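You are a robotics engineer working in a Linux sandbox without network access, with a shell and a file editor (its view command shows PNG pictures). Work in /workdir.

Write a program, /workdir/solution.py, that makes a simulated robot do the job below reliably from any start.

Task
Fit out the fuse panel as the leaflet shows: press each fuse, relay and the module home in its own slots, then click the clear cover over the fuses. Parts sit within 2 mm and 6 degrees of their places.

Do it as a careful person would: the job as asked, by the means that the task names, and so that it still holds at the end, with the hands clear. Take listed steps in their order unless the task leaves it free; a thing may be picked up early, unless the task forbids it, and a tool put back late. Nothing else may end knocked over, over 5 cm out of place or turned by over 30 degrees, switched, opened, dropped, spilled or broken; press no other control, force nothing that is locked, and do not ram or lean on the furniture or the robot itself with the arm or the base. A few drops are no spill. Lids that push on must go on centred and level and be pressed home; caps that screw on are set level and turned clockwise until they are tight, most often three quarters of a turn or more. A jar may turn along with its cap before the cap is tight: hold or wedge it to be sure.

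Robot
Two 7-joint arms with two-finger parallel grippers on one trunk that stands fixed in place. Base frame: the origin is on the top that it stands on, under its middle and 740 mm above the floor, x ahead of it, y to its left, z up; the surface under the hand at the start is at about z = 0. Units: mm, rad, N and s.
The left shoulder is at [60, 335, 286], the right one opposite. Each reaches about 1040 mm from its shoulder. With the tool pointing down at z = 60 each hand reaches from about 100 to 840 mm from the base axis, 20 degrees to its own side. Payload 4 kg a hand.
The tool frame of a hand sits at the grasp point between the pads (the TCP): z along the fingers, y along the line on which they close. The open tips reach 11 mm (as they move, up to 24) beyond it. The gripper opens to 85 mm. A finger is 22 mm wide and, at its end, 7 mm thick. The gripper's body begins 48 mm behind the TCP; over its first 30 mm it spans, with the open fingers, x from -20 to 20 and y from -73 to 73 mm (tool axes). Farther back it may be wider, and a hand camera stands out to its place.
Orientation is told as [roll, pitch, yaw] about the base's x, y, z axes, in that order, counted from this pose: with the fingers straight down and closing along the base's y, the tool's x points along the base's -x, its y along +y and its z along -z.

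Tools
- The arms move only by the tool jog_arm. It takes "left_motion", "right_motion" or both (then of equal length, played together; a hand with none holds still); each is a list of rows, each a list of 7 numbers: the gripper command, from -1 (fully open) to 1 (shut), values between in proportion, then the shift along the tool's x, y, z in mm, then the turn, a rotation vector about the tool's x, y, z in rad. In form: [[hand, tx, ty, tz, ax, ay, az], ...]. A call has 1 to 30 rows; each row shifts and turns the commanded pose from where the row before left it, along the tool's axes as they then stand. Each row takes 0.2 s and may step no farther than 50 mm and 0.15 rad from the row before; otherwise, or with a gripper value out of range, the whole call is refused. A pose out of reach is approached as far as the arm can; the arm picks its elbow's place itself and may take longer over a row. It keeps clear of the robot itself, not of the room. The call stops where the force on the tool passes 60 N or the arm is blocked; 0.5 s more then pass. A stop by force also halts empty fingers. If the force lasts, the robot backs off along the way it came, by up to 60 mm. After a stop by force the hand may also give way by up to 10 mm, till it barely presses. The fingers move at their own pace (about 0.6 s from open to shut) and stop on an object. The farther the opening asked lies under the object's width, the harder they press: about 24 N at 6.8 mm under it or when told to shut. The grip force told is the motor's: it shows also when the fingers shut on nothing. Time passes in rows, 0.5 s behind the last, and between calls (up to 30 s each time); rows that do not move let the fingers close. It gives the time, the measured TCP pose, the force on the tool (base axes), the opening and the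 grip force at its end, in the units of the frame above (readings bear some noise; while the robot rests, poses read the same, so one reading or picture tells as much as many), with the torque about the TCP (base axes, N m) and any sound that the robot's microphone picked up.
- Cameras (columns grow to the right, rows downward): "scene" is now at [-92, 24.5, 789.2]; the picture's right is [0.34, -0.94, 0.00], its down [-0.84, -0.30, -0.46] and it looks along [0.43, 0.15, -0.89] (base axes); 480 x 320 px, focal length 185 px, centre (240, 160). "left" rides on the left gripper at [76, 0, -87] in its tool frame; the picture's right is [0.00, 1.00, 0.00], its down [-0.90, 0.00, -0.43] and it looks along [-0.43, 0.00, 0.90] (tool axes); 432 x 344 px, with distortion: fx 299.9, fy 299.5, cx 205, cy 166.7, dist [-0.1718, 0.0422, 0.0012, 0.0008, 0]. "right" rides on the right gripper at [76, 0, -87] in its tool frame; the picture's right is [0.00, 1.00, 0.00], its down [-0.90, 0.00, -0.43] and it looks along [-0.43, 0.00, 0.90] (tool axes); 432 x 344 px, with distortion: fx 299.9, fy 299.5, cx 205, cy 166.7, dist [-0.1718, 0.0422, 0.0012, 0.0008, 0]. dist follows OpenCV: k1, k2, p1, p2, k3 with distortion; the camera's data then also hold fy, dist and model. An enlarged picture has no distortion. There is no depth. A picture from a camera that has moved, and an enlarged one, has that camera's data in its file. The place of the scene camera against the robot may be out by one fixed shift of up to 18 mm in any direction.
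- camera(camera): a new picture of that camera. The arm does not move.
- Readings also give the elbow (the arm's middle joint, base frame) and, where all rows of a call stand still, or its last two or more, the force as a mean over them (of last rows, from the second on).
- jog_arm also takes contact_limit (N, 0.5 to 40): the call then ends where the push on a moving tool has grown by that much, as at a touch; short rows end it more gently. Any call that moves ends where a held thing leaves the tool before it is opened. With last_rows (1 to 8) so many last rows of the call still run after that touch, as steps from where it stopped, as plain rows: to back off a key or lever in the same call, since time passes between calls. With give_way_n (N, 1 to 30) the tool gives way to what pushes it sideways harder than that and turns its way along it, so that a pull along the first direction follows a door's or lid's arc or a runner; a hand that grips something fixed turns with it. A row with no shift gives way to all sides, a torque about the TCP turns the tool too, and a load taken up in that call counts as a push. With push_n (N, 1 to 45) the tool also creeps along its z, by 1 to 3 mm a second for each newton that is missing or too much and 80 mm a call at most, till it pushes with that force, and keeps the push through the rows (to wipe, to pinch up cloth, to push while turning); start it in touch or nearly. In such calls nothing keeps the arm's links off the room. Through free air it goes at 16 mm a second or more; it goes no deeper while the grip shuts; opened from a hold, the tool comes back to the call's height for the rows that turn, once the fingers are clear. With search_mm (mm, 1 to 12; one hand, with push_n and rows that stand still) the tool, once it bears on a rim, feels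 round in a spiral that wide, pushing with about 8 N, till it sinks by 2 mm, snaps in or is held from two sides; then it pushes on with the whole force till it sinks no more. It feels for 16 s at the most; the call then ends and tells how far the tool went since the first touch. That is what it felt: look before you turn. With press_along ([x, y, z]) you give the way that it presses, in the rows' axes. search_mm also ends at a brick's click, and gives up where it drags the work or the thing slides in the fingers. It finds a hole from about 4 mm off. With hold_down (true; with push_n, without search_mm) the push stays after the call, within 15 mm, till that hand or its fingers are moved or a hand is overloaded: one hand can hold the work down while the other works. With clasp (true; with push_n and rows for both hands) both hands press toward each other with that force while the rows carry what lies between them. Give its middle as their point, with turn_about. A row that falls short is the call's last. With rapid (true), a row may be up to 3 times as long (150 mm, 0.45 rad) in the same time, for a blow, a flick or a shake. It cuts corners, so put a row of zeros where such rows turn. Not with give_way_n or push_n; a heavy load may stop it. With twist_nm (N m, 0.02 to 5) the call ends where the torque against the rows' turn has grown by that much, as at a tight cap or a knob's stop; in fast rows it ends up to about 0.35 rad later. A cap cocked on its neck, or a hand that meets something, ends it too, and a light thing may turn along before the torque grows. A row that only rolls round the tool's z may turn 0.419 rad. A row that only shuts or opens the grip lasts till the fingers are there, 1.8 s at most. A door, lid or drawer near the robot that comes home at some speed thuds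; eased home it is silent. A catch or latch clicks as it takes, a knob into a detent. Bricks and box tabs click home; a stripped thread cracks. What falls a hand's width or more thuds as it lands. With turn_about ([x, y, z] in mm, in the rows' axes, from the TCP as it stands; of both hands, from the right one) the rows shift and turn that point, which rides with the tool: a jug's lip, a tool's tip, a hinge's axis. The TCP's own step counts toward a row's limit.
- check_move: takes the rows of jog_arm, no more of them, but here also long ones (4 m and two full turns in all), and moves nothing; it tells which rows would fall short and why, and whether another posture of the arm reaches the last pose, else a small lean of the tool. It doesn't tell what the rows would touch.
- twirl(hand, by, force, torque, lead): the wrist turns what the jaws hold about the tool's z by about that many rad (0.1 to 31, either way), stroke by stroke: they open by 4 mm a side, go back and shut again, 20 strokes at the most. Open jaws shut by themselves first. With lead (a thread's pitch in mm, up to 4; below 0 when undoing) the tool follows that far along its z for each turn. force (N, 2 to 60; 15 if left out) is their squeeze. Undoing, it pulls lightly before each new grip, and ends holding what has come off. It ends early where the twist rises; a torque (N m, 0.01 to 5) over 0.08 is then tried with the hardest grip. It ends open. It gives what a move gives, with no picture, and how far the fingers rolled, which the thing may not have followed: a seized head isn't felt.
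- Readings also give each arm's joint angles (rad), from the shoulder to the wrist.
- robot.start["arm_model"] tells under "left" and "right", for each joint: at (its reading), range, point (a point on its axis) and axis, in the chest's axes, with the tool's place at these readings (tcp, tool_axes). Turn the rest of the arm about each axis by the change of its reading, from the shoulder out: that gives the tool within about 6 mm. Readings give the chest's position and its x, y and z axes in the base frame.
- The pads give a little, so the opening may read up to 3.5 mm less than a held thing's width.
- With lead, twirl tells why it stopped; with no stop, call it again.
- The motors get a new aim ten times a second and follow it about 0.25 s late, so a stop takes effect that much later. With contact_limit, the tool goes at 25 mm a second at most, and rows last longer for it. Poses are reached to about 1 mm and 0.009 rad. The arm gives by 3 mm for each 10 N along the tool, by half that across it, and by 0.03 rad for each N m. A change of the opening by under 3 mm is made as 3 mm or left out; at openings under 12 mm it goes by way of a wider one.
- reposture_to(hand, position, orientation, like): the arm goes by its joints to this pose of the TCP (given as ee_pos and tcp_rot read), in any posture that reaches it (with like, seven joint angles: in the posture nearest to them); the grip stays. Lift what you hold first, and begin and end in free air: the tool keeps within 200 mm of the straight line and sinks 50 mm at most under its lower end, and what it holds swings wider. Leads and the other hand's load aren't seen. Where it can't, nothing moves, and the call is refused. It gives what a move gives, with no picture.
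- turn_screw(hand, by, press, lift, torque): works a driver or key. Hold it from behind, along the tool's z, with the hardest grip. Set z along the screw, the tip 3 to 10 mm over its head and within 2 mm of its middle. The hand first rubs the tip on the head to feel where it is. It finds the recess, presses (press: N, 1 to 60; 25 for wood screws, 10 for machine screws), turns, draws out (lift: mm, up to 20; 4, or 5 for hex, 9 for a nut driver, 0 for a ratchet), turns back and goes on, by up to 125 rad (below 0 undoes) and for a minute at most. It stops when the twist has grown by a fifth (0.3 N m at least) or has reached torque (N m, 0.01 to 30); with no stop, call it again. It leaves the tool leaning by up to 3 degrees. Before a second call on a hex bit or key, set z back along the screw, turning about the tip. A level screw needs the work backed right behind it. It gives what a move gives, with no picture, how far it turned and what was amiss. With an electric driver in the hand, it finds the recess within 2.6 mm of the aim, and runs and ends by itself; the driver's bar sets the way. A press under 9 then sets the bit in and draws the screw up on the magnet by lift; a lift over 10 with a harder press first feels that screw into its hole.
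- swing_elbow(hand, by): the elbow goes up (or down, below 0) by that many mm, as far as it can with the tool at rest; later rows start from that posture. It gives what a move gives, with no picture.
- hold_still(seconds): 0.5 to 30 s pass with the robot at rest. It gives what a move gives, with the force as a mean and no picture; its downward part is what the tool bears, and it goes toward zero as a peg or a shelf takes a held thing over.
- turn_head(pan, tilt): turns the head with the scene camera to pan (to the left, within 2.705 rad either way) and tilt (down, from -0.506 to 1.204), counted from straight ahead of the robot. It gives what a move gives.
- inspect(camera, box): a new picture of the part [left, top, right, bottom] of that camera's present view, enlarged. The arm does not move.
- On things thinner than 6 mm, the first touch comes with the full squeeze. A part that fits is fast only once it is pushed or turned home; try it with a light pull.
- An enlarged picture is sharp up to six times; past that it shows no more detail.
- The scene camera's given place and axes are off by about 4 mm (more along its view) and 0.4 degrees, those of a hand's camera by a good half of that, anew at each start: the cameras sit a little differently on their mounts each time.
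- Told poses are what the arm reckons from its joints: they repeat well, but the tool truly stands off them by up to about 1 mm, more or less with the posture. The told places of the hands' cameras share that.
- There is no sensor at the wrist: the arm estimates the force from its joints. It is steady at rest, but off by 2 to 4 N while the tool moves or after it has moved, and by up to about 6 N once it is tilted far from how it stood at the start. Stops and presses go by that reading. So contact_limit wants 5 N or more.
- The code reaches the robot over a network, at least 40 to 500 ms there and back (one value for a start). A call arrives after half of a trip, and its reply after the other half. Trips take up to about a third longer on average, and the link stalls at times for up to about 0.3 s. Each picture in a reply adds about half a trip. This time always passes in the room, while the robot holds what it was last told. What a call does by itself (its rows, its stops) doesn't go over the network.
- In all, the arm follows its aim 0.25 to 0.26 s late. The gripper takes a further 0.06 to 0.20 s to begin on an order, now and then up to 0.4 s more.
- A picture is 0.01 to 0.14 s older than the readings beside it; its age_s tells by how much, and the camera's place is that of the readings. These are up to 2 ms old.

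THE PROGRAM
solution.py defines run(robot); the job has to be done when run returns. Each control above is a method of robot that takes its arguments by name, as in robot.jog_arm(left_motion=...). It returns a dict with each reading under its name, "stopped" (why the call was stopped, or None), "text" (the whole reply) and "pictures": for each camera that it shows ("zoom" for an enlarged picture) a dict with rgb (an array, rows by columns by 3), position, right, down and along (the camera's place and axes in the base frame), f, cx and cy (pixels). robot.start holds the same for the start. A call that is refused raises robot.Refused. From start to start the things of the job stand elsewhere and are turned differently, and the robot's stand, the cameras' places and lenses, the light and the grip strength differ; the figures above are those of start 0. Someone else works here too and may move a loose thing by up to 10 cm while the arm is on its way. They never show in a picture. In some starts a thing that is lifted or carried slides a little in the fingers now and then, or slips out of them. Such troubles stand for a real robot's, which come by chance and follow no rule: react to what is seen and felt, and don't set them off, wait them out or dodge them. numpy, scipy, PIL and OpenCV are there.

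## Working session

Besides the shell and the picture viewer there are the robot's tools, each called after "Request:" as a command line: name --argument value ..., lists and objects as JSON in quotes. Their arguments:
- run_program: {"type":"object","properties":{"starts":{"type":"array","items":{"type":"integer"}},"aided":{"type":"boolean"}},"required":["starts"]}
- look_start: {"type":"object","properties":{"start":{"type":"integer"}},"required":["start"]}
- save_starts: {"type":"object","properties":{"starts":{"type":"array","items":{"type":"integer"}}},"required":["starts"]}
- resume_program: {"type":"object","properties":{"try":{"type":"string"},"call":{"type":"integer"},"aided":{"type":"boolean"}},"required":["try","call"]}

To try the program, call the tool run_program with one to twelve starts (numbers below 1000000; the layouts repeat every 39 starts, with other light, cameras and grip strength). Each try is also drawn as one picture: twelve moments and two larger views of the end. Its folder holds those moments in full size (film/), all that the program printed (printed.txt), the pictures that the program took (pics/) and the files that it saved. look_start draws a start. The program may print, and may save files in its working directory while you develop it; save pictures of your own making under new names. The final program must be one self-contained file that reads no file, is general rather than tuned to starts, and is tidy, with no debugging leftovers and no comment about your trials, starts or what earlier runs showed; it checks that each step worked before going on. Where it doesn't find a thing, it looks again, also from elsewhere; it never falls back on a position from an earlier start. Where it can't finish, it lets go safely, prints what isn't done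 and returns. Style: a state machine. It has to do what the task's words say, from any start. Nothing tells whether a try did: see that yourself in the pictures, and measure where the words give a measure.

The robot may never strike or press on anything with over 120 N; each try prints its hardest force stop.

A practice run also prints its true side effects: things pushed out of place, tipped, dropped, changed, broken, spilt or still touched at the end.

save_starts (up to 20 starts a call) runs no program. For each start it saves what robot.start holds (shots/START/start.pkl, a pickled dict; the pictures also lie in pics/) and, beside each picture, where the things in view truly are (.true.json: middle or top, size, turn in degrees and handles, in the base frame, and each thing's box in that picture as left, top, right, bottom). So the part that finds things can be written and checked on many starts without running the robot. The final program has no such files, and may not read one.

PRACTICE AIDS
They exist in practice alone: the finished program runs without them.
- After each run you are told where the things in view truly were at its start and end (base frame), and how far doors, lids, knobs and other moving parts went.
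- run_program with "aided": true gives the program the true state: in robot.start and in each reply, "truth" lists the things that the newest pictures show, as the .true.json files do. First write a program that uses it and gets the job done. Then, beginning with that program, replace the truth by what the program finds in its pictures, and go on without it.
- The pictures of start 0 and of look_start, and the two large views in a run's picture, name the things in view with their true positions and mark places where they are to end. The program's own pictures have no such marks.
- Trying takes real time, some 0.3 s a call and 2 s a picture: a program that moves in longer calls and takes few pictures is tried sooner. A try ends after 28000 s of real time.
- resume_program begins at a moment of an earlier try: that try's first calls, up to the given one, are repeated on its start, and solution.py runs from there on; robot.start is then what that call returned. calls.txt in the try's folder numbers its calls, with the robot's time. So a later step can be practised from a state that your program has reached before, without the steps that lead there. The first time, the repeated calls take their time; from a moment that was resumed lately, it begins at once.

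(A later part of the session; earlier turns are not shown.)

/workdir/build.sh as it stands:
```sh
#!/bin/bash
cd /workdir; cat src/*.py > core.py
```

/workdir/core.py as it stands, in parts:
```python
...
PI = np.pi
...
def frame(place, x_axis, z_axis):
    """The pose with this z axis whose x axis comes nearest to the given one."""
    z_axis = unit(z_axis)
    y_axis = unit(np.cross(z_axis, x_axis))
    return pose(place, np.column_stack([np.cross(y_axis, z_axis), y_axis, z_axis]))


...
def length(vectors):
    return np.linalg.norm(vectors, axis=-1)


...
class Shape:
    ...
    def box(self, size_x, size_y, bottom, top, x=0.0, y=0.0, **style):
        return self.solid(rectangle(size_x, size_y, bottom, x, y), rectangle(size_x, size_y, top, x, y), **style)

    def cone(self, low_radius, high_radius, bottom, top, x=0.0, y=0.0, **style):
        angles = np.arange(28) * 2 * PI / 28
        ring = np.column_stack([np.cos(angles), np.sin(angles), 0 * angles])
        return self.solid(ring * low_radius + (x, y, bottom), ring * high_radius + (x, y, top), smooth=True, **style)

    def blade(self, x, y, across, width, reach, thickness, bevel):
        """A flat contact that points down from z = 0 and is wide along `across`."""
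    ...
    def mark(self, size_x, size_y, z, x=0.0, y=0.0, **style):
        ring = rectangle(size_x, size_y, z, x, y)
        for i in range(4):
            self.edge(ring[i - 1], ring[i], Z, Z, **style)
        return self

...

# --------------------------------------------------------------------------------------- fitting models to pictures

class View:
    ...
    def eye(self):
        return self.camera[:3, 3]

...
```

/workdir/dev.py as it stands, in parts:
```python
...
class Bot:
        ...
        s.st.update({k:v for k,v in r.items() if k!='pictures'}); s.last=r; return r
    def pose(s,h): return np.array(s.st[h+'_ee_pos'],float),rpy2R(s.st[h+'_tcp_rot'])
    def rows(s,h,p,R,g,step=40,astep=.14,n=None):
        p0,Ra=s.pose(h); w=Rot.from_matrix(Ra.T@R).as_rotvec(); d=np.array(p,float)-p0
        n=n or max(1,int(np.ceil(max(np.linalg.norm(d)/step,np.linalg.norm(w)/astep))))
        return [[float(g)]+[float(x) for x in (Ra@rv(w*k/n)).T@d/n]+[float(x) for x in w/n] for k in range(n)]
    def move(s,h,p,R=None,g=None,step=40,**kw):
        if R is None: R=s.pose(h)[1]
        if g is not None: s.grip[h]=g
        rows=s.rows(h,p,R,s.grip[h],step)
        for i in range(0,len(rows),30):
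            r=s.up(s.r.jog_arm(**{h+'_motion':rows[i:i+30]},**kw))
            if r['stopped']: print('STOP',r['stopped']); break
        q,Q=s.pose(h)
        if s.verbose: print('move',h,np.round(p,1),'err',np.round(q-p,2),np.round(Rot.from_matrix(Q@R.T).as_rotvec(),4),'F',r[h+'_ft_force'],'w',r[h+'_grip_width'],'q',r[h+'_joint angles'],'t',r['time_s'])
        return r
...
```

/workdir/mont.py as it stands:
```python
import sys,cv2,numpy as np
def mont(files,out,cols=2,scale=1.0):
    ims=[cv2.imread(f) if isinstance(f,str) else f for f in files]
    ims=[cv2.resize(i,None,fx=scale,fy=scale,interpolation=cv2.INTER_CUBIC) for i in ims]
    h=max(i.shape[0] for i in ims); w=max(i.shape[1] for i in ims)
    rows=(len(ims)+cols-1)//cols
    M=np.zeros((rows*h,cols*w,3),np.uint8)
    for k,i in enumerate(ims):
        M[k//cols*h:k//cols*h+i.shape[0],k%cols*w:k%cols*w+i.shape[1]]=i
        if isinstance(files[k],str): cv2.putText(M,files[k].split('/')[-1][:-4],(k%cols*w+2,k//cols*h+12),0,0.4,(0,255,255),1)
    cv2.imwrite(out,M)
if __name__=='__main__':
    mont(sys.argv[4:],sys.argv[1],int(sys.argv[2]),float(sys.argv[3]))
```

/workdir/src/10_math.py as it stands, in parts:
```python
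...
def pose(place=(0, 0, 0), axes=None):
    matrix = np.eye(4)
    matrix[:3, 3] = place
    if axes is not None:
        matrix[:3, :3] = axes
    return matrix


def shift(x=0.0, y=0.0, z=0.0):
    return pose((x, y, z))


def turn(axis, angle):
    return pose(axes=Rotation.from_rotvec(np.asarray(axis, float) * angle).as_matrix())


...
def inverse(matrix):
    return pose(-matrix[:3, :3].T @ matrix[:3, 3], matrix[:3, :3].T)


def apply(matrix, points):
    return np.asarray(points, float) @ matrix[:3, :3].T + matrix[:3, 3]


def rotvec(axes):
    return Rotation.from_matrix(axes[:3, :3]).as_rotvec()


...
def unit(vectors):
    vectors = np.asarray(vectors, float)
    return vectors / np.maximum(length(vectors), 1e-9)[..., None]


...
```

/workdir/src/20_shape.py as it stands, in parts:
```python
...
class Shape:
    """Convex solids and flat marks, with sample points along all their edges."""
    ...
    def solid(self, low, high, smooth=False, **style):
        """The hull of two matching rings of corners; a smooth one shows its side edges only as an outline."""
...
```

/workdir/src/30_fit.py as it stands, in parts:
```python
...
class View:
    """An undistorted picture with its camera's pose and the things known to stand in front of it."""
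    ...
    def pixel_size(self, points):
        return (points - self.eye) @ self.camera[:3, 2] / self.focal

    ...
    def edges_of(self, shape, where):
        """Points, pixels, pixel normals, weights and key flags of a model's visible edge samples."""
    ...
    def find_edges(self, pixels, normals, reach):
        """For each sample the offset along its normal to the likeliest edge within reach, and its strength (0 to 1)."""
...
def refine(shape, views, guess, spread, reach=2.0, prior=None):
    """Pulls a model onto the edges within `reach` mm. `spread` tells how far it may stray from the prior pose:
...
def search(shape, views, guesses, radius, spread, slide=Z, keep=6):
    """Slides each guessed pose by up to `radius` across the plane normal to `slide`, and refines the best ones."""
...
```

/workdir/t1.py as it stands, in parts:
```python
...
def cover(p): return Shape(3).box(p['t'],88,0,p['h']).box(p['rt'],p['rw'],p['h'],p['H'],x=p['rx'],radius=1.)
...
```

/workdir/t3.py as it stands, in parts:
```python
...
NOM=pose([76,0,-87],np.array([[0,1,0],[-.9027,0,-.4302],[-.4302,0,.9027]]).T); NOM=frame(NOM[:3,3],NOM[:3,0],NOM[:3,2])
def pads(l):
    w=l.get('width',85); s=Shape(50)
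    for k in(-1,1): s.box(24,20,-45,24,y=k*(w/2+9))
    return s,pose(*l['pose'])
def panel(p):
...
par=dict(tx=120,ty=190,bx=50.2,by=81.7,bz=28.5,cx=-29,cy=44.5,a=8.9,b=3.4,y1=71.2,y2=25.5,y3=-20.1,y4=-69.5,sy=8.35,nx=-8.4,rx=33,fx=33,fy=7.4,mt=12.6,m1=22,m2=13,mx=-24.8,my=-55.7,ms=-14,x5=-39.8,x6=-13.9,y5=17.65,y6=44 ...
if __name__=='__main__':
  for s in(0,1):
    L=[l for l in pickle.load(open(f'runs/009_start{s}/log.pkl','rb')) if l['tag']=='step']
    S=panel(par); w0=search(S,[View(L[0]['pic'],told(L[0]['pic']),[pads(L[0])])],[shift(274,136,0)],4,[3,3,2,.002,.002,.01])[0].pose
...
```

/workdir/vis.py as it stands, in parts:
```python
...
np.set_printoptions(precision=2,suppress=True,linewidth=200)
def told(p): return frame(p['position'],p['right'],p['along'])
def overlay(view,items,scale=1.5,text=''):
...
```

```bash
cd /workdir
cat > t4.py <<'E'
from t3 import *
import scipy.linalg as sl
def pad(p,w):
    tip=p['t0']+np.sqrt(p['L']**2-(w/2+p['c'])**2)-p['L']; r=p['r']; s=Shape(1.2); hw=p['hw']
    arc=[(k*(hw-r+r*np.cos(a)),tip-r+r*np.sin(a)) for k,aa in((1,np.linspace(0,PI/2,7)),(-1,np.linspace(PI/2,0,7))) for a in aa]
    out=[(hw,tip-p['len'])]+arc+[(-hw,tip-p['len'])]
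    for k in(-1,1):
        for a,b in((p['y0'],p['y1']),(p['y1'],p['y2'])):
            n=len(s.samples); s.solid([(x,k*(w/2+a),z) for x,z in out],[(x,k*(w/2+b),z) for x,z in out],smooth=True)
            q=s.samples[n:]; q[(q[:,2]<tip-p['len']+.1)&(q[:,0]>hw-.1),13]=0; q[(q[:,2]<tip-p['len']+.1)&(q[:,0]<hw-.1),14]=0
    return s
pp=dict(t0=23.,L=57.,c=-5.,r=5.,hw=11.,len=37.5,y0=0.,y1=1.3,y2=6.5)
if __name__=='__main__':
    G=[]
    for s in(0,1,8,10):
        L=pickle.load(open(f'runs/009_start{s}/log.pkl','rb'))
        for h in('left','right'): G.append(dict(M=NOM.copy(),W=None,L=[l for l in L if l['hand']==h and l['tag']!='step']))
    kp=list(par); kq=[k for k in pp if k not in('hw',)]
    for g in G:
        for l in g['L']: l['T']=told(l['pic'])@inverse(NOM); l['N']=np.eye(4); l['v']=View(l['pic'],told(l['pic']))
        S=panel(par); Ws=[]
        for l in g['L']:
            if l['tag']=='panel':
                l['v'].blockers=[pads(l)]; f=search(S,[l['v']],[shift(274,136,0)],4,[3,3,2,.002,.002,.004])[0]; l['w']=f.pose; l['sc']=f.score
        g['L']=[l for l in g['L'] if l['tag']=='pad' or l['sc']>.55]; g['W']=shift(274,136,0)
    tw=lambda d: pose(d[:3])@turn(d[3:],1)
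    vec=lambda M: np.r_[M[:3,3],rotvec(M)]
    for it in range(8):
        usepad=it>=2
        nv=sum(len(g['L']) for g in G); n0=len(kp)+len(kq); n=n0+12*len(G)+6*nv; H=np.zeros((n,n)); gr=np.zeros(n); H[:n0,:n0]=np.eye(n0)/4
        S=panel(par); dS=[]
        for k in kp:
            s2=panel({**par,k:par[k]+1e-4}); dS.append((s2.samples[:,:3]-S.samples[:,:3])*1e4 if len(s2.samples)==len(S.samples) else 0*S.samples[:,:3])
        dS=np.array(dS); iv=n0+12*len(G); sc=[]
        def prior(i,sig,val): H[i:i+6,i:i+6]+=np.diag(1/np.array(sig)**2); gr[i:i+6]+=val/np.array(sig)**2
        for gi,g in enumerate(G):
            im=n0+12*gi; prior(im,[2,2,2,.004,.004,.004],vec(inverse(NOM)@g['M'])); prior(im+6,[9,9,3,.004,.004,.02],vec(shift(-274,-136,0)@g['W']))
            for l in g['L']:
                v=l['v']; l['iv']=iv; prior(iv,[.3,.3,.3,.001,.001,.001] if l['tag']=='panel' else [.05,.1,.05,.0005,.0005,.0005],vec(l['N']))
                if l['tag']=='panel':
                    if it==0: v.camera=told(l['pic']); w=l['w']
                    else: v.camera=l['T']@l['N']@g['M']; w=g['W']
                    Sh,d,cols=S,dS,np.arange(len(kp)); Wm=g['W']; T=l['T']
                elif usepad:
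                    Sh=pad(pp,l['width']); v.camera=l['N']@g['M']; w=Wm=T=np.eye(4); cols=len(kp)+np.arange(len(kq)); d=[]
                    for k in kq:
                        s2=pad({**pp,k:pp[k]+1e-4},l['width']); d.append((s2.samples[:,:3]-Sh.samples[:,:3])*1e4 if len(s2.samples)==len(Sh.samples) else 0*Sh.samples[:,:3])
                    d=np.array(d)
                    if it<5: w=search(Sh,[v],[w],3,[2,2,2,.002,.002,.002],slide=v.camera[:3,2])[0].pose if it==2 else refine(Sh,[v],w,[2,2,2,.002,.002,.002],1.).pose
                else: iv+=6; continue
                P,px,nn,wt,_=v.edges_of(Sh,w); size=v.pixel_size(P).mean(); span=max(2.5,(.8 if it<5 else .4)/size); off,st=v.find_edges(px,nn,span)
                plc=unit(np.column_stack([nn,-((px+off[:,None]*nn-v.centre)*nn).sum(1)/v.focal])); Lc=apply(inverse(w),P)
                idx=((Lc[:,None]-Sh.samples[None,:,:3])**2).sum(2).argmin(1)
                C=T@l['N']@g['M']; Pc=apply(inverse(C)@Wm,Lc); r=(Pc*plc).sum(1); Wt=wt*st/(1+(off/(.5*span))**2)**2/.15**2*min(1,100/wt.sum())
                sc.append((l['tag'],(wt*st*(np.abs(off)*size<.25)).sum()/wt.sum()))
                plm=plc@C[:3,:3].T@Wm[:3,:3]; Pt=apply(g['M'],Pc); plt=plc@g['M'][:3,:3].T
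                J=np.hstack([(d[:,idx]*plm).sum(2).T,-plc,-np.cross(Pc,plc),np.hstack([plm,np.cross(Lc,plm)])*(l['tag']=='panel'),-plt,-np.cross(Pt,plt)])
                cols=np.r_[cols,im+np.arange(12),iv+np.arange(6)]; H[np.ix_(cols,cols)]+=J.T*Wt@J; gr[cols]+=J.T@(Wt*r); iv+=6
        d=-sl.solve(H,gr,assume_a='pos')
        for i,k in enumerate(kp): par[k]+=d[i]
        for i,k in enumerate(kq): pp[k]+=d[len(kp)+i]
        for gi,g in enumerate(G):
            im=n0+12*gi; g['M']=g['M']@tw(d[im:im+6]); g['W']=g['W']@tw(d[im+6:im+12])
            for l in g['L']: l['N']=l['N']@tw(d[l['iv']:l['iv']+6])
        print(it,[round(float(np.mean([b for a,b in sc if a==t] or [0])),2) for t in('panel','pad')],end='; ')
    print({k:round(float(v),2) for k,v in {**par,**pp}.items()})
    for g in G: print(vec(inverse(NOM)@g['M'])*[1,1,1,1e3,1e3,1e3],vec(g['W'])*[1,1,1,1e3,1e3,1e3],np.std([l['N'][:3,3] for l in g['L'] if l['tag']=='panel'],0))
    pickle.dump([g['M'] for g in G],open('mounts.pkl','wb'))
    mont([overlay(l['v'],[(pad(pp,l['width']),np.eye(4))],1.2) for g in (G[2],G[5]) for l in [l for l in g['L'] if l['tag']=='pad'][::3]],'v/a.png',3)
E
time python3 t4.py
```

```text
0 [0.68, 0.0]; 1 [0.74, 0.0]; 2 [0.74, 0.92]; 3 [0.74, 0.96]; 4 [0.74, 0.96]; 5 [0.75, 0.96]; 6 [0.75, 0.96]; 7 [0.75, 0.96]; {'tx': 119.42, 'ty': 191.03, 'bx': 49.73, 'by': 81.45, 'bz': 28.89, 'cx': -28.96, 'cy': 44.68, 'a': 8.8, 'b': 3.24, 'y1': 1.6, 'y2': 6.69, 'y3': -20.03, 'y4': -69.76, 'sy': 8.34, 'nx': -8.51, 'rx': 32.99, 'fx': 33.0, 'fy': 7.47, 'mt': 13.06, 'm1': 22.21, 'm2': 13.25, 'mx': -25.11, 'my': -55.91, 'ms': -13.91, 'x5': -39.93, 'x6': -13.94, 'y5': 17.78, 'y6': 44.67, 'y7': 71.57, 'fa': 3.59, 'fb': 7.97, 't0': 24.59, 'L': 58.12, 'c': -5.24, 'r': 5.21, 'hw': 11.0, 'len': 37.44, 'y0':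 0.11}
[ 0.98 -0.23 -3.18 -2.6  -0.62 -0.55] [273.7  137.86   1.25   0.56  -1.76  -1.63] [0.14 0.15 0.18]
[ 0.39 -1.6   1.34 -4.34 -2.58 -0.49] [274.51 138.23   0.35  -0.12  -1.38  -1.88] [0.34 0.48 0.14]
[ 1.3  -3.62  3.84 -0.25  1.95  3.78] [275.15 137.87   0.94   1.48  -3.43  -0.45] [0.09 0.16 0.27]
[ 0.27 -0.72 -0.48 -3.28  1.78  4.67] [274.02 138.22   0.03   0.89  -3.15   0.54] [0.16 0.22 0.18]
[ 2.19  1.01  2.65 -5.48  2.6   1.58] [274.03 138.66   1.45  -0.03   0.08  -0.6 ] [0.2  0.32 0.13]
[-0.57  1.08 -3.77 -6.95 -1.7   0.36] [273.52 138.37   0.42   0.08  -2.02  -0.27] [0.11 0.13 0.14]
[ 3.24  1.03  5.96 -4.1  -1.34  0.4 ] [274.05 138.61   0.92   1.72  -1.08  -0.94] [0.23 0.13 0.13]
[ 1.15 -1.94 -5.03 -2.8  -1.03 -0.15] [273.82 138.64   0.22   0.85  -1.64  -1.39] [0.15 0.23 0.18]
real	0m30.269s
user	0m40.924s
sys	0m0.691s
```

View /workdir/v/a.png

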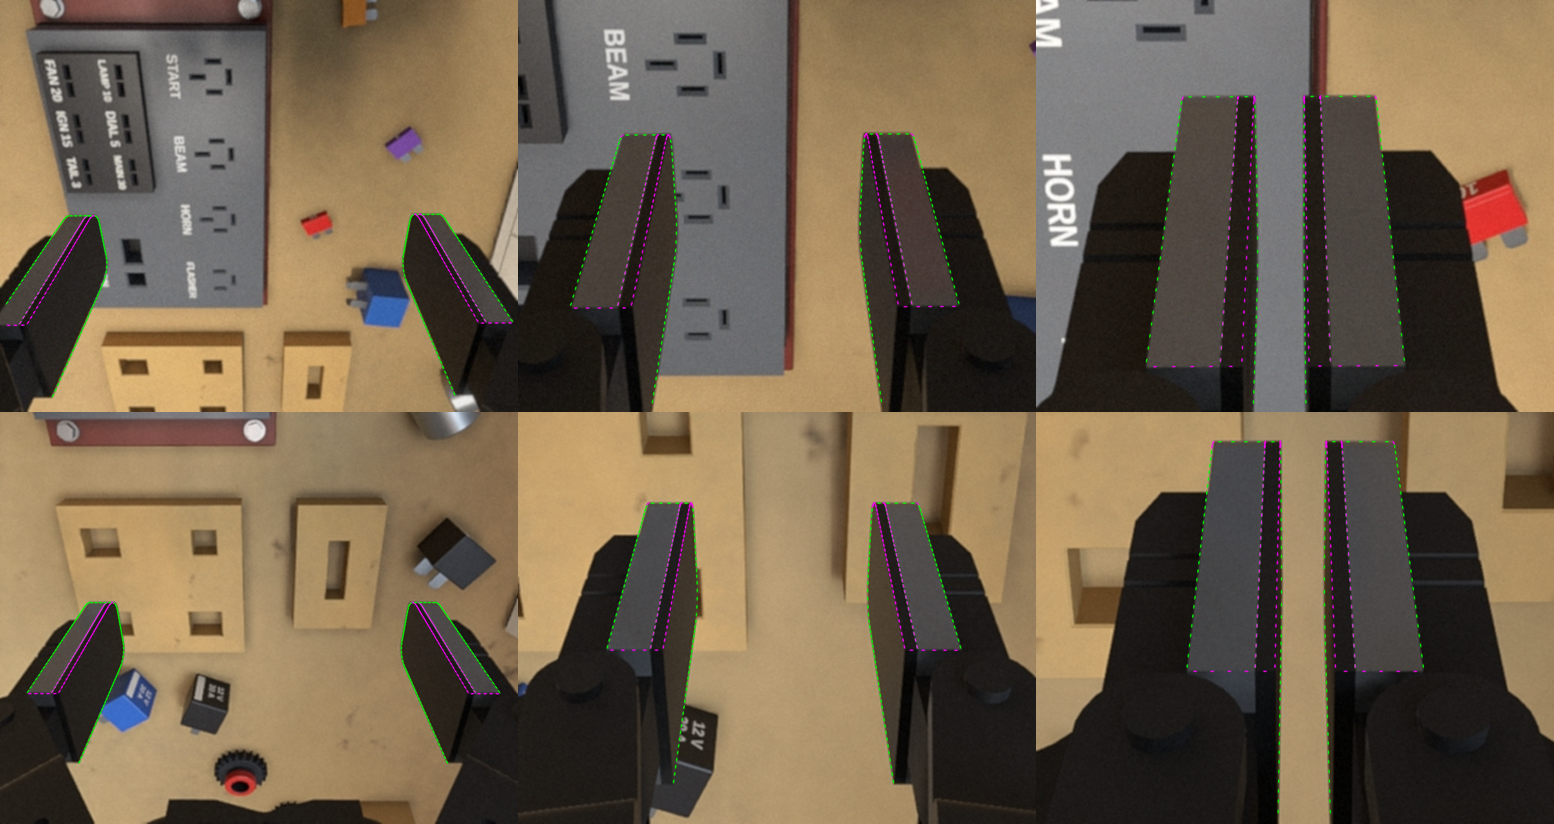

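```bash
cd /workdir
cat > src/40_models.py <<'E'


# ------------------------------------------------------------------------------------------- the things of the job
# A part's frame lies in the middle of its seating face, z up, x and y along the panel's axes when it is plugged in.

RELAY_BLADES = ((0, 8.4, X), (0, -8.4, X), (-8.4, 0, X), (8, 0, Y))
FLASHER_BLADES = ((-2, 7.5, X), (-2, -7.5, X), (7, 0, Y))
FUSE_BLADES = ((0, 4.65, Y), (0, -4.65, Y))
MODULE_PLUGS = ((10, 20), (-14, 11))
PANEL_TOP, BLOCK_TOP, BLOCK_PLACE = 22.0, 29.0, (-29, 45)


class Kind:
    """What is known of one sort of part: its model, its body's size, how far its contacts reach, the turns about its
    axis in which it may lie, and how much of its body the picking and the plugging hand cover."""

    def __init__(self, shape, size, reach, rolls, pick_cover=0.0, plug_cover=0.0):
        self.shape, self.size, self.reach, self.rolls = shape, np.array(size, float), reach, rolls
        self.pick_cover, self.plug_cover = pick_cover, plug_cover
        self.height = self.size[2]
        self.centre = np.array([0, 0, self.height / 2])
        self.radius = length(shape.corners - self.centre).max()


def with_blades(shape, blades, *measures):
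    for x, y, across in blades:
        shape.blade(x, y, across, *measures)
    return shape


def fuse_shape():
    shape = Shape(0.9).box(4.4, 18.3, 0, 10.2, radius=0.4).box(5.4, 19.1, 10.2, 12.3, radius=0.4)
    return with_blades(shape, FUSE_BLADES, 5.2, 6.5, 0.65, 1.1)


def relay_shape():
    return with_blades(Shape(1.6).box(28, 28, 0, 26, radius=0.8), RELAY_BLADES, 6.3, 11, 0.8, 1.15)


def flasher_shape():
    shape = Shape(1.6).cone(15.3, 15.3, 0, 3).cone(15, 15, 3, 32).cone(15, 13, 32, 34)
    return with_blades(shape, FLASHER_BLADES, 6.3, 11, 0.8, 1.15)


def module_shape():
    shape = Shape(2.5).box(24, 58, 0, 44, radius=1.5)
    for y, width in MODULE_PLUGS:
        shape.box(10, width, -11, 0, y=y, radius=0.5, key=True)
    return shape


def cover_shape():
    return Shape(3.0).box(55.6, 87.6, 0, 23).box(8, 48, 23, 35, radius=1.0, key=True)


FUSE = Kind(fuse_shape(), (4.4, 18.3, 12.3), 6.5, [0], 5.5, 5.5)
RELAY = Kind(relay_shape(), (28, 28, 26), 11, np.arange(4) * PI / 2, 10.5, 13)
FLASHER = Kind(flasher_shape(), (30, 30, 34), 11, np.arange(12) * PI / 6, 14, 17)
MODULE = Kind(module_shape(), (24, 58, 44), 11, [0, PI], 20, 20)
COVER = Kind(cover_shape(), (55.6, 87.6, 35), 0, [], 0, 10)

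# The leaflet's steps in their order: name, kind, colour and seat in the panel's frame.
LEAFLET = (
    ("red fuse (LAMP 10)", FUSE, "red", (-14, 72, BLOCK_TOP)),
    ("orange fuse (DIAL 5)", FUSE, "orange", (-14, 45, BLOCK_TOP)),
    ("green fuse (MAIN 30)", FUSE, "green", (-14, 18, BLOCK_TOP)),
    ("yellow fuse (FAN 20)", FUSE, "yellow", (-40, 72, BLOCK_TOP)),
    ("blue fuse (IGN 15)", FUSE, "blue", (-40, 45, BLOCK_TOP)),
    ("purple fuse (TAIL 3)", FUSE, "purple", (-40, 18, BLOCK_TOP)),
    ("black relay (START)", RELAY, "grey", (33, 72, PANEL_TOP)),
    ("blue relay (BEAM)", RELAY, "blue", (33, 26, PANEL_TOP)),
    ("black relay (HORN)", RELAY, "grey", (33, -20, PANEL_TOP)),
    ("ignition module", MODULE, "orange", (-25, -56, PANEL_TOP)),
    ("flasher relay", FLASHER, "grey", (33, -70, PANEL_TOP)),
    ("fuse cover", COVER, "grey", (*BLOCK_PLACE, PANEL_TOP)),
)


def panel_shape():
    """The panel with the mouths of its slots; its frame lies on the bench under its middle, x toward the relays."""
    shape = Shape(2.0).box(120, 192, 4, PANEL_TOP).box(50, 82, PANEL_TOP, BLOCK_TOP, *BLOCK_PLACE)
    shape.samples[shape.samples[:, 2] < PANEL_TOP - 0.1, 14] = 0
    shape.box(127, 226, 0, 4, radius=1.0, weight=0.1)
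    for _, kind, _, (x, y, z) in LEAFLET:
        blades = {FUSE: FUSE_BLADES, RELAY: RELAY_BLADES, FLASHER: FLASHER_BLADES}.get(kind, ())
        wide, narrow = (8.0, 3.6) if kind is FUSE else (8.85, 3.3)
        for blade_x, blade_y, across in blades:
            size = (wide, narrow) if across is X else (narrow, wide)
            shape.mark(*size, z, x + blade_x, y + blade_y, key=True)
        for plug_y, width in MODULE_PLUGS if kind is MODULE else ():
            shape.mark(13.1, width + 2.3, z, x, y + plug_y, key=True)
    return shape


PANEL = panel_shape()


# ------------------------------------------------------------------------------------------------------ the gripper

PAD_HALF = 11.0
CAMERA_MOUNT = frame((76, 0, -87), Y, (-0.4302, 0, 0.9027))


def tip_depth(opening):
    """How far the fingertips reach beyond the TCP."""
    return np.sqrt(58.1 ** 2 - (opening / 2 - 5.2) ** 2) - 33.5


def pad_shape(opening):
    """The two finger pads in the tool's frame."""
    tip, shape = tip_depth(opening), Shape(1.2)
    corner = [(PAD_HALF - 5.2 + 5.2 * np.cos(a), tip - 5.2 + 5.2 * np.sin(a)) for a in np.linspace(0, PI / 2, 7)]
    outline = [(PAD_HALF, tip - 37.45)] + corner + [(-x, z) for x, z in corner[::-1]] + [(-PAD_HALF, tip - 37.45)]
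    for side, layer in itertools.product((-1, 1), ((0.1, 1.6), (1.6, 6.7))):
        shape.solid(*([(x, side * (opening / 2 + depth), z) for x, z in outline] for depth in layer), smooth=True)
    heel = shape.samples[:, 2] < tip - 37.4
    shape.samples[heel, 13] = 0
    shape.samples[heel & (shape.samples[:, 0] < PAD_HALF - 0.1), 14] = 0
    return shape


def finger_shape(opening):
    """Pads, their backings and the knuckles, as far as they hide things from a camera."""
    tip, shape = tip_depth(opening), Shape(100.0)
    for side in (-1, 1):
        shape.box(22, 6.7, tip - 37.5, tip - 2, y=side * (opening / 2 + 3.35))
        shape.box(17, 6.7, tip - 2, tip, y=side * (opening / 2 + 3.35))
        shape.box(15, 7.5, tip - 37.5, tip - 6, y=side * (opening / 2 + 10.4))
        shape.box(39, 30, tip - 62, tip - 35, y=side * (opening / 2 + 19))
    return shape.box(44, 110, -130, -42)
E
cat > src/50_hand.py <<'E'


class Setback(Exception):
    """A step did not work; the state machine decides how to go on."""


class Hand:
    """One arm with its gripper and camera."""

    def __init__(self, robot, readings, name):
        self.robot, self.readings, self.name = robot, readings, name
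        self.side = 1 if name == "left" else -1
        self.shoulder = np.array([60.0, 335.0 * self.side, 286.0])
        self.lens = robot.start["pictures"][name]
        self.mount = CAMERA_MOUNT
        self.asked_opening = 85.0
        self.sighted = None

    @property
    def pose(self):
        """The tool's pose. A picture's camera data tell it more exactly than the readings do."""
        if self.sighted is not None:
            return self.sighted
        axes = Rotation.from_euler("xyz", self.readings[self.name + "_tcp_rot"]).as_matrix()
        return pose(self.readings[self.name + "_ee_pos"], axes * (-1, 1, -1))

    @property
    def opening(self):
        return self.readings[self.name + "_grip_width"]

    @property
    def force(self):
        return np.array(self.readings[self.name + "_ft_force"], float)

    @property
    def fingers(self):
        return finger_shape(self.opening), self.pose

    def jog(self, rows, **options):
        """Plays the rows and tells why they were stopped, if they were."""
        grip = 1 - 2 * self.asked_opening / 85
        for first in range(0, len(rows), 30):
            motion = [[grip] + [float(value) for value in row] for row in rows[first:first + 30]]
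            reply = self.robot.jog_arm(**{self.name + "_motion": motion}, **options)
            self.readings.update(reply)
            self.sighted = None
            if reply["stopped"]:
                return reply["stopped"]
        return None

    def grip(self, opening):
        self.asked_opening = float(np.clip(opening, 0, 85))
        self.jog([np.zeros(6)])

    def move(self, *goals, pace=45.0, **options):
        """Goes through the poses on straight lines, `pace` mm a row at most."""
        return self.jog(rows_through(subdivided([self.pose, *goals], pace)), **options)

    def picture(self, box):
        picture = self.robot.inspect(camera=self.name, box=[int(round(edge)) for edge in box])["pictures"]["zoom"]
        self.sighted = frame(picture["position"], picture["right"], picture["along"]) @ inverse(CAMERA_MOUNT)
        return picture

    def box_round(self, point, radius):
        """The part of the camera's view that shows a ball round a point given in the tool's frame."""
        local = apply(inverse(self.mount), point)
        slope = local[:2] / max(local[2], 1)
        spread = min(slope @ slope, 2.0)
        bend = self.lens.get("dist", (0, 0))
        middle = (self.lens["cx"], self.lens["cy"]) + self.lens["f"] * slope * (
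            1 + bend[0] * spread + bend[1] * spread ** 2)
        size = np.array(self.lens["rgb"].shape[1::-1])
        half = size / size[1] * np.clip(self.lens["f"] * radius / max(local[2], 1), size[1] / 12, size[1] / 2)
        middle = np.clip(middle, half, size - half)
        return np.r_[middle - half, middle + half]

    def look(self, point, radius, blockers=()):
        """An enlarged view of a ball round a point, in the base frame."""
        picture = self.picture(self.box_round(apply(inverse(self.pose), point), radius))
        return View(picture, self.pose @ self.mount, [self.fingers, *blockers])

    def look_in_hand(self, point, radius, blockers=()):
        """The same in the tool's frame."""
        picture = self.picture(self.box_round(point, radius))
        others = [(shape, inverse(self.pose) @ where) for shape, where in blockers]
        return View(picture, self.mount, [(finger_shape(self.opening), np.eye(4)), *others])

    def calibrate(self):
        """Finds how the camera really sits on the gripper from pictures of the finger pads."""
        for opening in (40, 12):
            self.grip(opening)
            view = View(self.picture(self.box_round((6, 0, 4), opening / 2 + 14)), self.mount)
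            pads, spread = pad_shape(self.opening), (4, 4, 4, 0.001, 0.001, 0.003)
            depths = (-6, -3, 0, 3, 6) if opening == 40 else (0,)
            guesses = [pose(self.mount[:3, 2] * depth) for depth in depths]
            fit = search(pads, [view], guesses, 8 if opening == 40 else 1, spread, slide=self.mount[:3, 2])[0]
            if fit.score < 0.6:
                return False
            self.mount = inverse(fit.pose) @ self.mount
        return True


def subdivided(poses, pace):
    """The poses with enough others between them that each step makes a row."""
    steps = [poses[0]]
    for start, end in zip(poses, poses[1:]):
        twist, way = rotvec(start[:3, :3].T @ end[:3, :3]), end[:3, 3] - start[:3, 3]
        count = max(1, int(np.ceil(max(length(way) / pace, length(twist) / 0.145))))
        steps += [pose(way * k / count) @ start @ turn(twist, k / count) for k in range(1, count + 1)]
    return steps


def rows_through(poses):
    steps = [inverse(start) @ end for start, end in zip(poses, poses[1:])]
    return [np.r_[step[:3, 3], rotvec(step)] for step in steps]
E
./build.sh
cat > devlog.py <<'E'
"""wraps robot: logs calls; patches View to keep pictures"""
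import core,pickle,numpy as np,cv2,time
from vis import overlay,mont
class Wrap:
    def __init__(s,r): s.r=r; s.start=r.start; s.Refused=r.Refused; s.n=0; s.last=None; s.truth=r.start.get('truth')
    def __getattr__(s,k):
        f=getattr(s.r,k)
        def g(**kw):
            r=f(**kw); s.n+=1; s.last=r
            if r.get('truth') and r['pictures']: s.truth=r['truth']
            if k=='jog_arm':
                t=r['text']; extra=[l for l in t.split('\n') if not l.startswith(('left','right','time_s','chest','head'))]
                if extra: print(f'   [{s.n}]',' | '.join(extra)[:330])
            return r
        return g
SH=[]
def show(view,items,text=''): SH.append(overlay(view,items,1.0,text))
def dump(name='shots.png',cols=4):
    if SH: mont(SH,name,cols)
def vec(M): return np.r_[M[:3,3],np.degrees(core.rotvec(M))]
E
cat > solution.py <<'E'
import sys; sys.path.insert(0,'/workdir')
from core import *
from devlog import *
def down(p,h): return frame(p,[np.cos(h),np.sin(h),0],-Z)
def run(robot):
    robot=Wrap(robot)
    try: go(robot)
    finally: dump()
def go(robot):
    rd=dict(robot.start); L,R=Hand(robot,rd,'left'),Hand(robot,rd,'right')
    R.move(down([380,-300,300],1.6)); R.move(down([380,-300,300],0)); L.move(down([380,300,300],1.57))
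    for h in(L,R): print(h.calibrate(),vec(inverse(CAMERA_MOUNT)@h.mount))
    A,B=L,R; K=FUSE; c=np.array([423,109,2.4])
    A.grip(30); A.move(down(c+[0,0,120],.5))
    v=A.look(c,25)
    G=[pose(c)@turn(Z,a)@turn(Y,PI/2)@pose(-K.centre) for a in np.arange(36)*PI/18]
    f=search(K.shape,[v],G,10,[9,9,1,.05,.05,1])[0]; W=f.pose; print(f.score,apply(W,K.centre),W[:3,2])
    bl=-W[:3,2]; hd=np.arctan2(bl[1],bl[0])
    def grasp(W,z): 
        p=apply(W,[0,0,K.pick_cover-PAD_HALF]); p[2]=z+tip_depth(18.3); return down(p,hd)
    A.move(grasp(W,25))
    v=A.look(apply(W,K.shape.middle),18); f=refine(K.shape,[v],W,[3,3,2,.03,.03,.1],2); W=f.pose; show(v,[(K.shape,W)]); print(f.score,apply(W,K.centre),W[:3,2])
    bl=-W[:3,2]; hd=np.arctan2(bl[1],bl[0]); zt=apply(W,K.centre)[2]-2.4
    A.grip(26); A.move(grasp(W,zt+.7),pace=8); print('F',A.force)
    A.grip(0); print('w',A.opening,A.force)
    A.look(apply(W,K.shape.middle),18); inA=inverse(A.pose)@W
    A.move(shift(z=60)@A.pose,pace=20)
    v=A.look_in_hand(apply(inA,K.shape.middle),18); f=refine(K.shape,[v],inA,[2,1,2,.05,.1,.05],2); print('inA',f.score,vec(inverse(inA)@f.pose),apply(f.pose,K.centre)); inA=f.pose; show(v,[(K.shape,inA)])
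    s=np.sqrt(.5); HA=frame([330,14,184],[0,s,-s],[0,-s,-s])
    A.move(down([350,120,200],1.2),HA)
    v=A.look_in_hand(apply(inA,K.shape.middle),18); f=refine(K.shape,[v],inA,[2,1,2,.05,.1,.05],2); print('inA',f.score,vec(inverse(inA)@f.pose)); inA=f.pose
    W=A.pose@inA
    def take(W,back): return frame(apply(W,[0,0,K.height-K.plug_cover+tip_depth(5)+back]),W[:3,1]*np.sign(W[0,1]),-W[:3,2])
    B.move(take(W,100),take(W,14))
    v=B.look(apply(W,K.shape.middle),20,[A.fingers]); f=refine(K.shape,[v],W,[1.5,1.5,1.5,.01,.01,.01],2); show(v,[(K.shape,f.pose)]); print('B sees',f.score,vec(inverse(W)@f.pose))
    W=f.pose; B.move(take(W,0),pace=5); print('F',B.force,A.force)
    v=B.look(apply(W,K.shape.middle),20,[A.fingers]); show(v,[(K.shape,W)])
    B.grip(0); print('w',B.opening,B.force,A.force)
    A.grip(30); A.move(A.pose@shift(z=-35),pace=15)
    v=A.look(apply(W,K.shape.middle),18,[B.fingers]); f=refine(K.shape,[v],W,[2,2,2,.1,.1,.1],2); show(v,[(K.shape,f.pose)]); 
    v=B.look_in_hand(apply(inverse(B.pose)@W,K.shape.middle),18); inB=inverse(B.pose)@f.pose; print('inB by A',f.score,apply(inB,[0,0,0]),inB[:3,2],inB[:3,0])
    f=refine(K.shape,[v],inB,[.7,.7,.7,.02,.01,.02],1.5); inB=f.pose; show(v,[(K.shape,inB)]); print('inB by B',f.score,apply(inB,[0,0,0]),inB[:3,2],inB[:3,0])
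    A.move(A.pose@shift(z=-60),down([330,450,300],1.2))
    P=shift(274,138,0); seat=np.array([-40,72,29.])
    def plug(P,up):
        T=[P@pose(seat+[0,0,up])@turn(Z,a)@inverse(inB) for a in(0,PI)]; return max(T,key=lambda t:t[1,0])
    B.move(B.pose@shift(z=-30),shift(z=100)@plug(P,20),plug(P,20))
    for up in(12,8):
        v=B.look(apply(P,seat),45,[(K.shape,B.pose@inB)]); f=search(PANEL,[v],[P],3,[2,2,2,.003,.003,.005])[0]; P=f.pose; print('panel',f.score,vec(P))
        B.move(plug(P,up),pace=5)
    v=B.look(apply(P,seat+[0,0,5]),22); f=refine(K.shape,[v],B.pose@inB,[.5,.5,.5,.02,.02,.02],1.); show(v,[(K.shape,f.pose),(PANEL,P)]); print('off',vec(inverse(P@pose(seat))@f.pose))
    print(B.jog([np.zeros(6)]*3,push_n=8),B.force); v=B.look(apply(P,seat+[0,0,5]),22); print('at',vec(inverse(P@pose(seat))@B.pose@inB)); show(v,[])
    for n in(15,25):
        print(B.jog([np.zeros(6)]*5,push_n=n),B.force); v=B.look(apply(P,seat+[0,0,5]),22); print('at',vec(inverse(P@pose(seat))@B.pose@inB)); show(v,[])
    B.grip(13); B.move(shift(z=25)@B.pose)
    v=B.look(apply(P,seat+[0,0,5]),22,[(PANEL,P)]); f=refine(K.shape,[v],P@pose(seat),[.3,.3,3,.02,.02,.02],2.); show(v,[(K.shape,f.pose)]); print('end',f.score,vec(inverse(P@pose(seat))@f.pose))
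E
```

```text
(no output)
```

Request:
run_program --starts '[0]' --aided true

```text
start 0: the program ran to its end; ended at 56 s after 49 calls; force stops 0; side effects: none; picture: runs/010_start0/film.png
truly, at the start (base frame, mm): red fuse middle [446.0, 232.0, 2.0], turned -110.0 degrees; orange fuse middle [389.0, 449.0, 2.0], turned 73.0 degrees; green fuse middle [323.0, 419.0, 2.0], turned -74.0 degrees; yellow fuse middle [423.0, 109.0, 2.0], turned 114.0 degrees; black relay middle [415.0, 49.0, 14.0], turned -55.0 degrees; blue relay middle [318.0, -171.0, 14.0], turned -49.0 degrees; black relay middle [177.0, 62.0, 14.0], turned -139.0 degrees; flasher relay middle [450.0, 175.0, 15.0], turned -73.0 degrees; ignition module middle [449.0, -54.0, 12.0], turned -87.0 degrees; fuse cover middle [375.0, 315.0, 18.0], turned -84.0 degrees; ignition holder middle [377.0, -52.0, 7.0], turned -90.0 degrees; fuse panel leaflet middle [599.0, 131.0, 133.0], turned -88.0 degrees; relay holder middle [264.0, -62.0, 7.0], turned -90.0 degrees; input shaft middle [442.0, -325.0, 59.0], turned -90.0 degrees; red banded input gear middle [312.0, -252.0, 10.0], turned -90.0 degrees; yellow banded input gear middle [357.0, -317.0, 10.0], turned -90.0 degrees
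truly, at the end (base frame, mm): red fuse middle [446.0, 232.0, 2.0], turned -110.0 degrees; orange fuse middle [389.0, 449.0, 2.0], turned 73.0 degrees; green fuse middle [323.0, 419.0, 2.0], turned -74.0 degrees; yellow fuse middle [422.0, 111.0, 2.0], turned 114.0 degrees; blue fuse middle [202.0, 245.0, 4.0], turned 28.0 degrees; purple fuse middle [132.0, 255.0, 2.0], turned 104.0 degrees; black relay middle [415.0, 49.0, 14.0], turned -55.0 degrees; blue relay middle [318.0, -171.0, 14.0], turned -49.0 degrees; black relay middle [177.0, 62.0, 14.0], turned -139.0 degrees; flasher relay middle [450.0, 175.0, 15.0], turned -73.0 degrees; fuse cover middle [375.0, 315.0, 18.0], turned -84.0 degrees; fuse holder middle [268.0, 333.0, 7.0], turned -90.0 degrees; relay holder middle [264.0, -62.0, 7.0], turned -90.0 degrees; ignition holder middle [377.0, -52.0, 7.0], turned -90.0 degrees; fuse panel leaflet middle [599.0, 131.0, 133.0], turned -88.0 degrees
True [ 0.92  0.13 -3.23 -0.   -0.   -0.04]
True [ 0.33 -1.21 -0.1  -0.   -0.09  0.03]
0.9047798026133768 [425.26 110.43   3.24] [0.91 0.41 0.04]
0.9008565966480513 [424.88 110.11   3.88] [0.91 0.41 0.04]
F [1.1 0.3 1.1]
w 0.0 [-0.9 -0.2  6.9]
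   [21] stopped in row 3 (left hand): the held thing left the tool; the commanded pose is now the measured one
inA 0.0 [0. 0. 0. 0. 0. 0.] [-12.47   0.92  24.68]
inA 0.0 [0. 0. 0. 0. 0. 0.]
B sees 0.11467675010247191 [ 0.35 -0.68  0.36  0.07  0.05  0.03]
F [-2.3  0.1 -0.9] [0.1 1.6 0.3]
w 0.0 [-2.2  0.1 -0.4] [0.1 1.6 0.4]
inB by A 0.29921662660146214 [-0.52  0.92 29.7 ] [-0.13  0.17 -0.98] [0.01 0.99 0.17]
inB by B 0.014050199917078737 [-0.54  0.86 29.69] [-0.13  0.17 -0.98] [0.01 0.99 0.17]
panel 0.47237900492365653 [271.04 142.43   6.81   0.07   0.06  -0.05]
panel 0.5895890920072381 [271.71 141.48   4.96   0.12   0.15   0.04]
off [ 0.73  0.92  8.27  0.14 -0.16 -0.22]
None [-1.1 -0.2 -0.5]
at [ 2.16 -1.21 -1.38  0.27 -0.04 -0.12]
None [-5.1 -4.2 15.1]
at [ 3.82 -1.48 -9.81  0.71  0.08 -0.01]
None [-7.1 -7.4 26.2]
at [ 3.8  -1.17 -9.93  0.9   0.44  0.14]
end 0.5307151980222847 [-0.78 -0.12 -0.42 -2.02 -1.75 -0.52]
```

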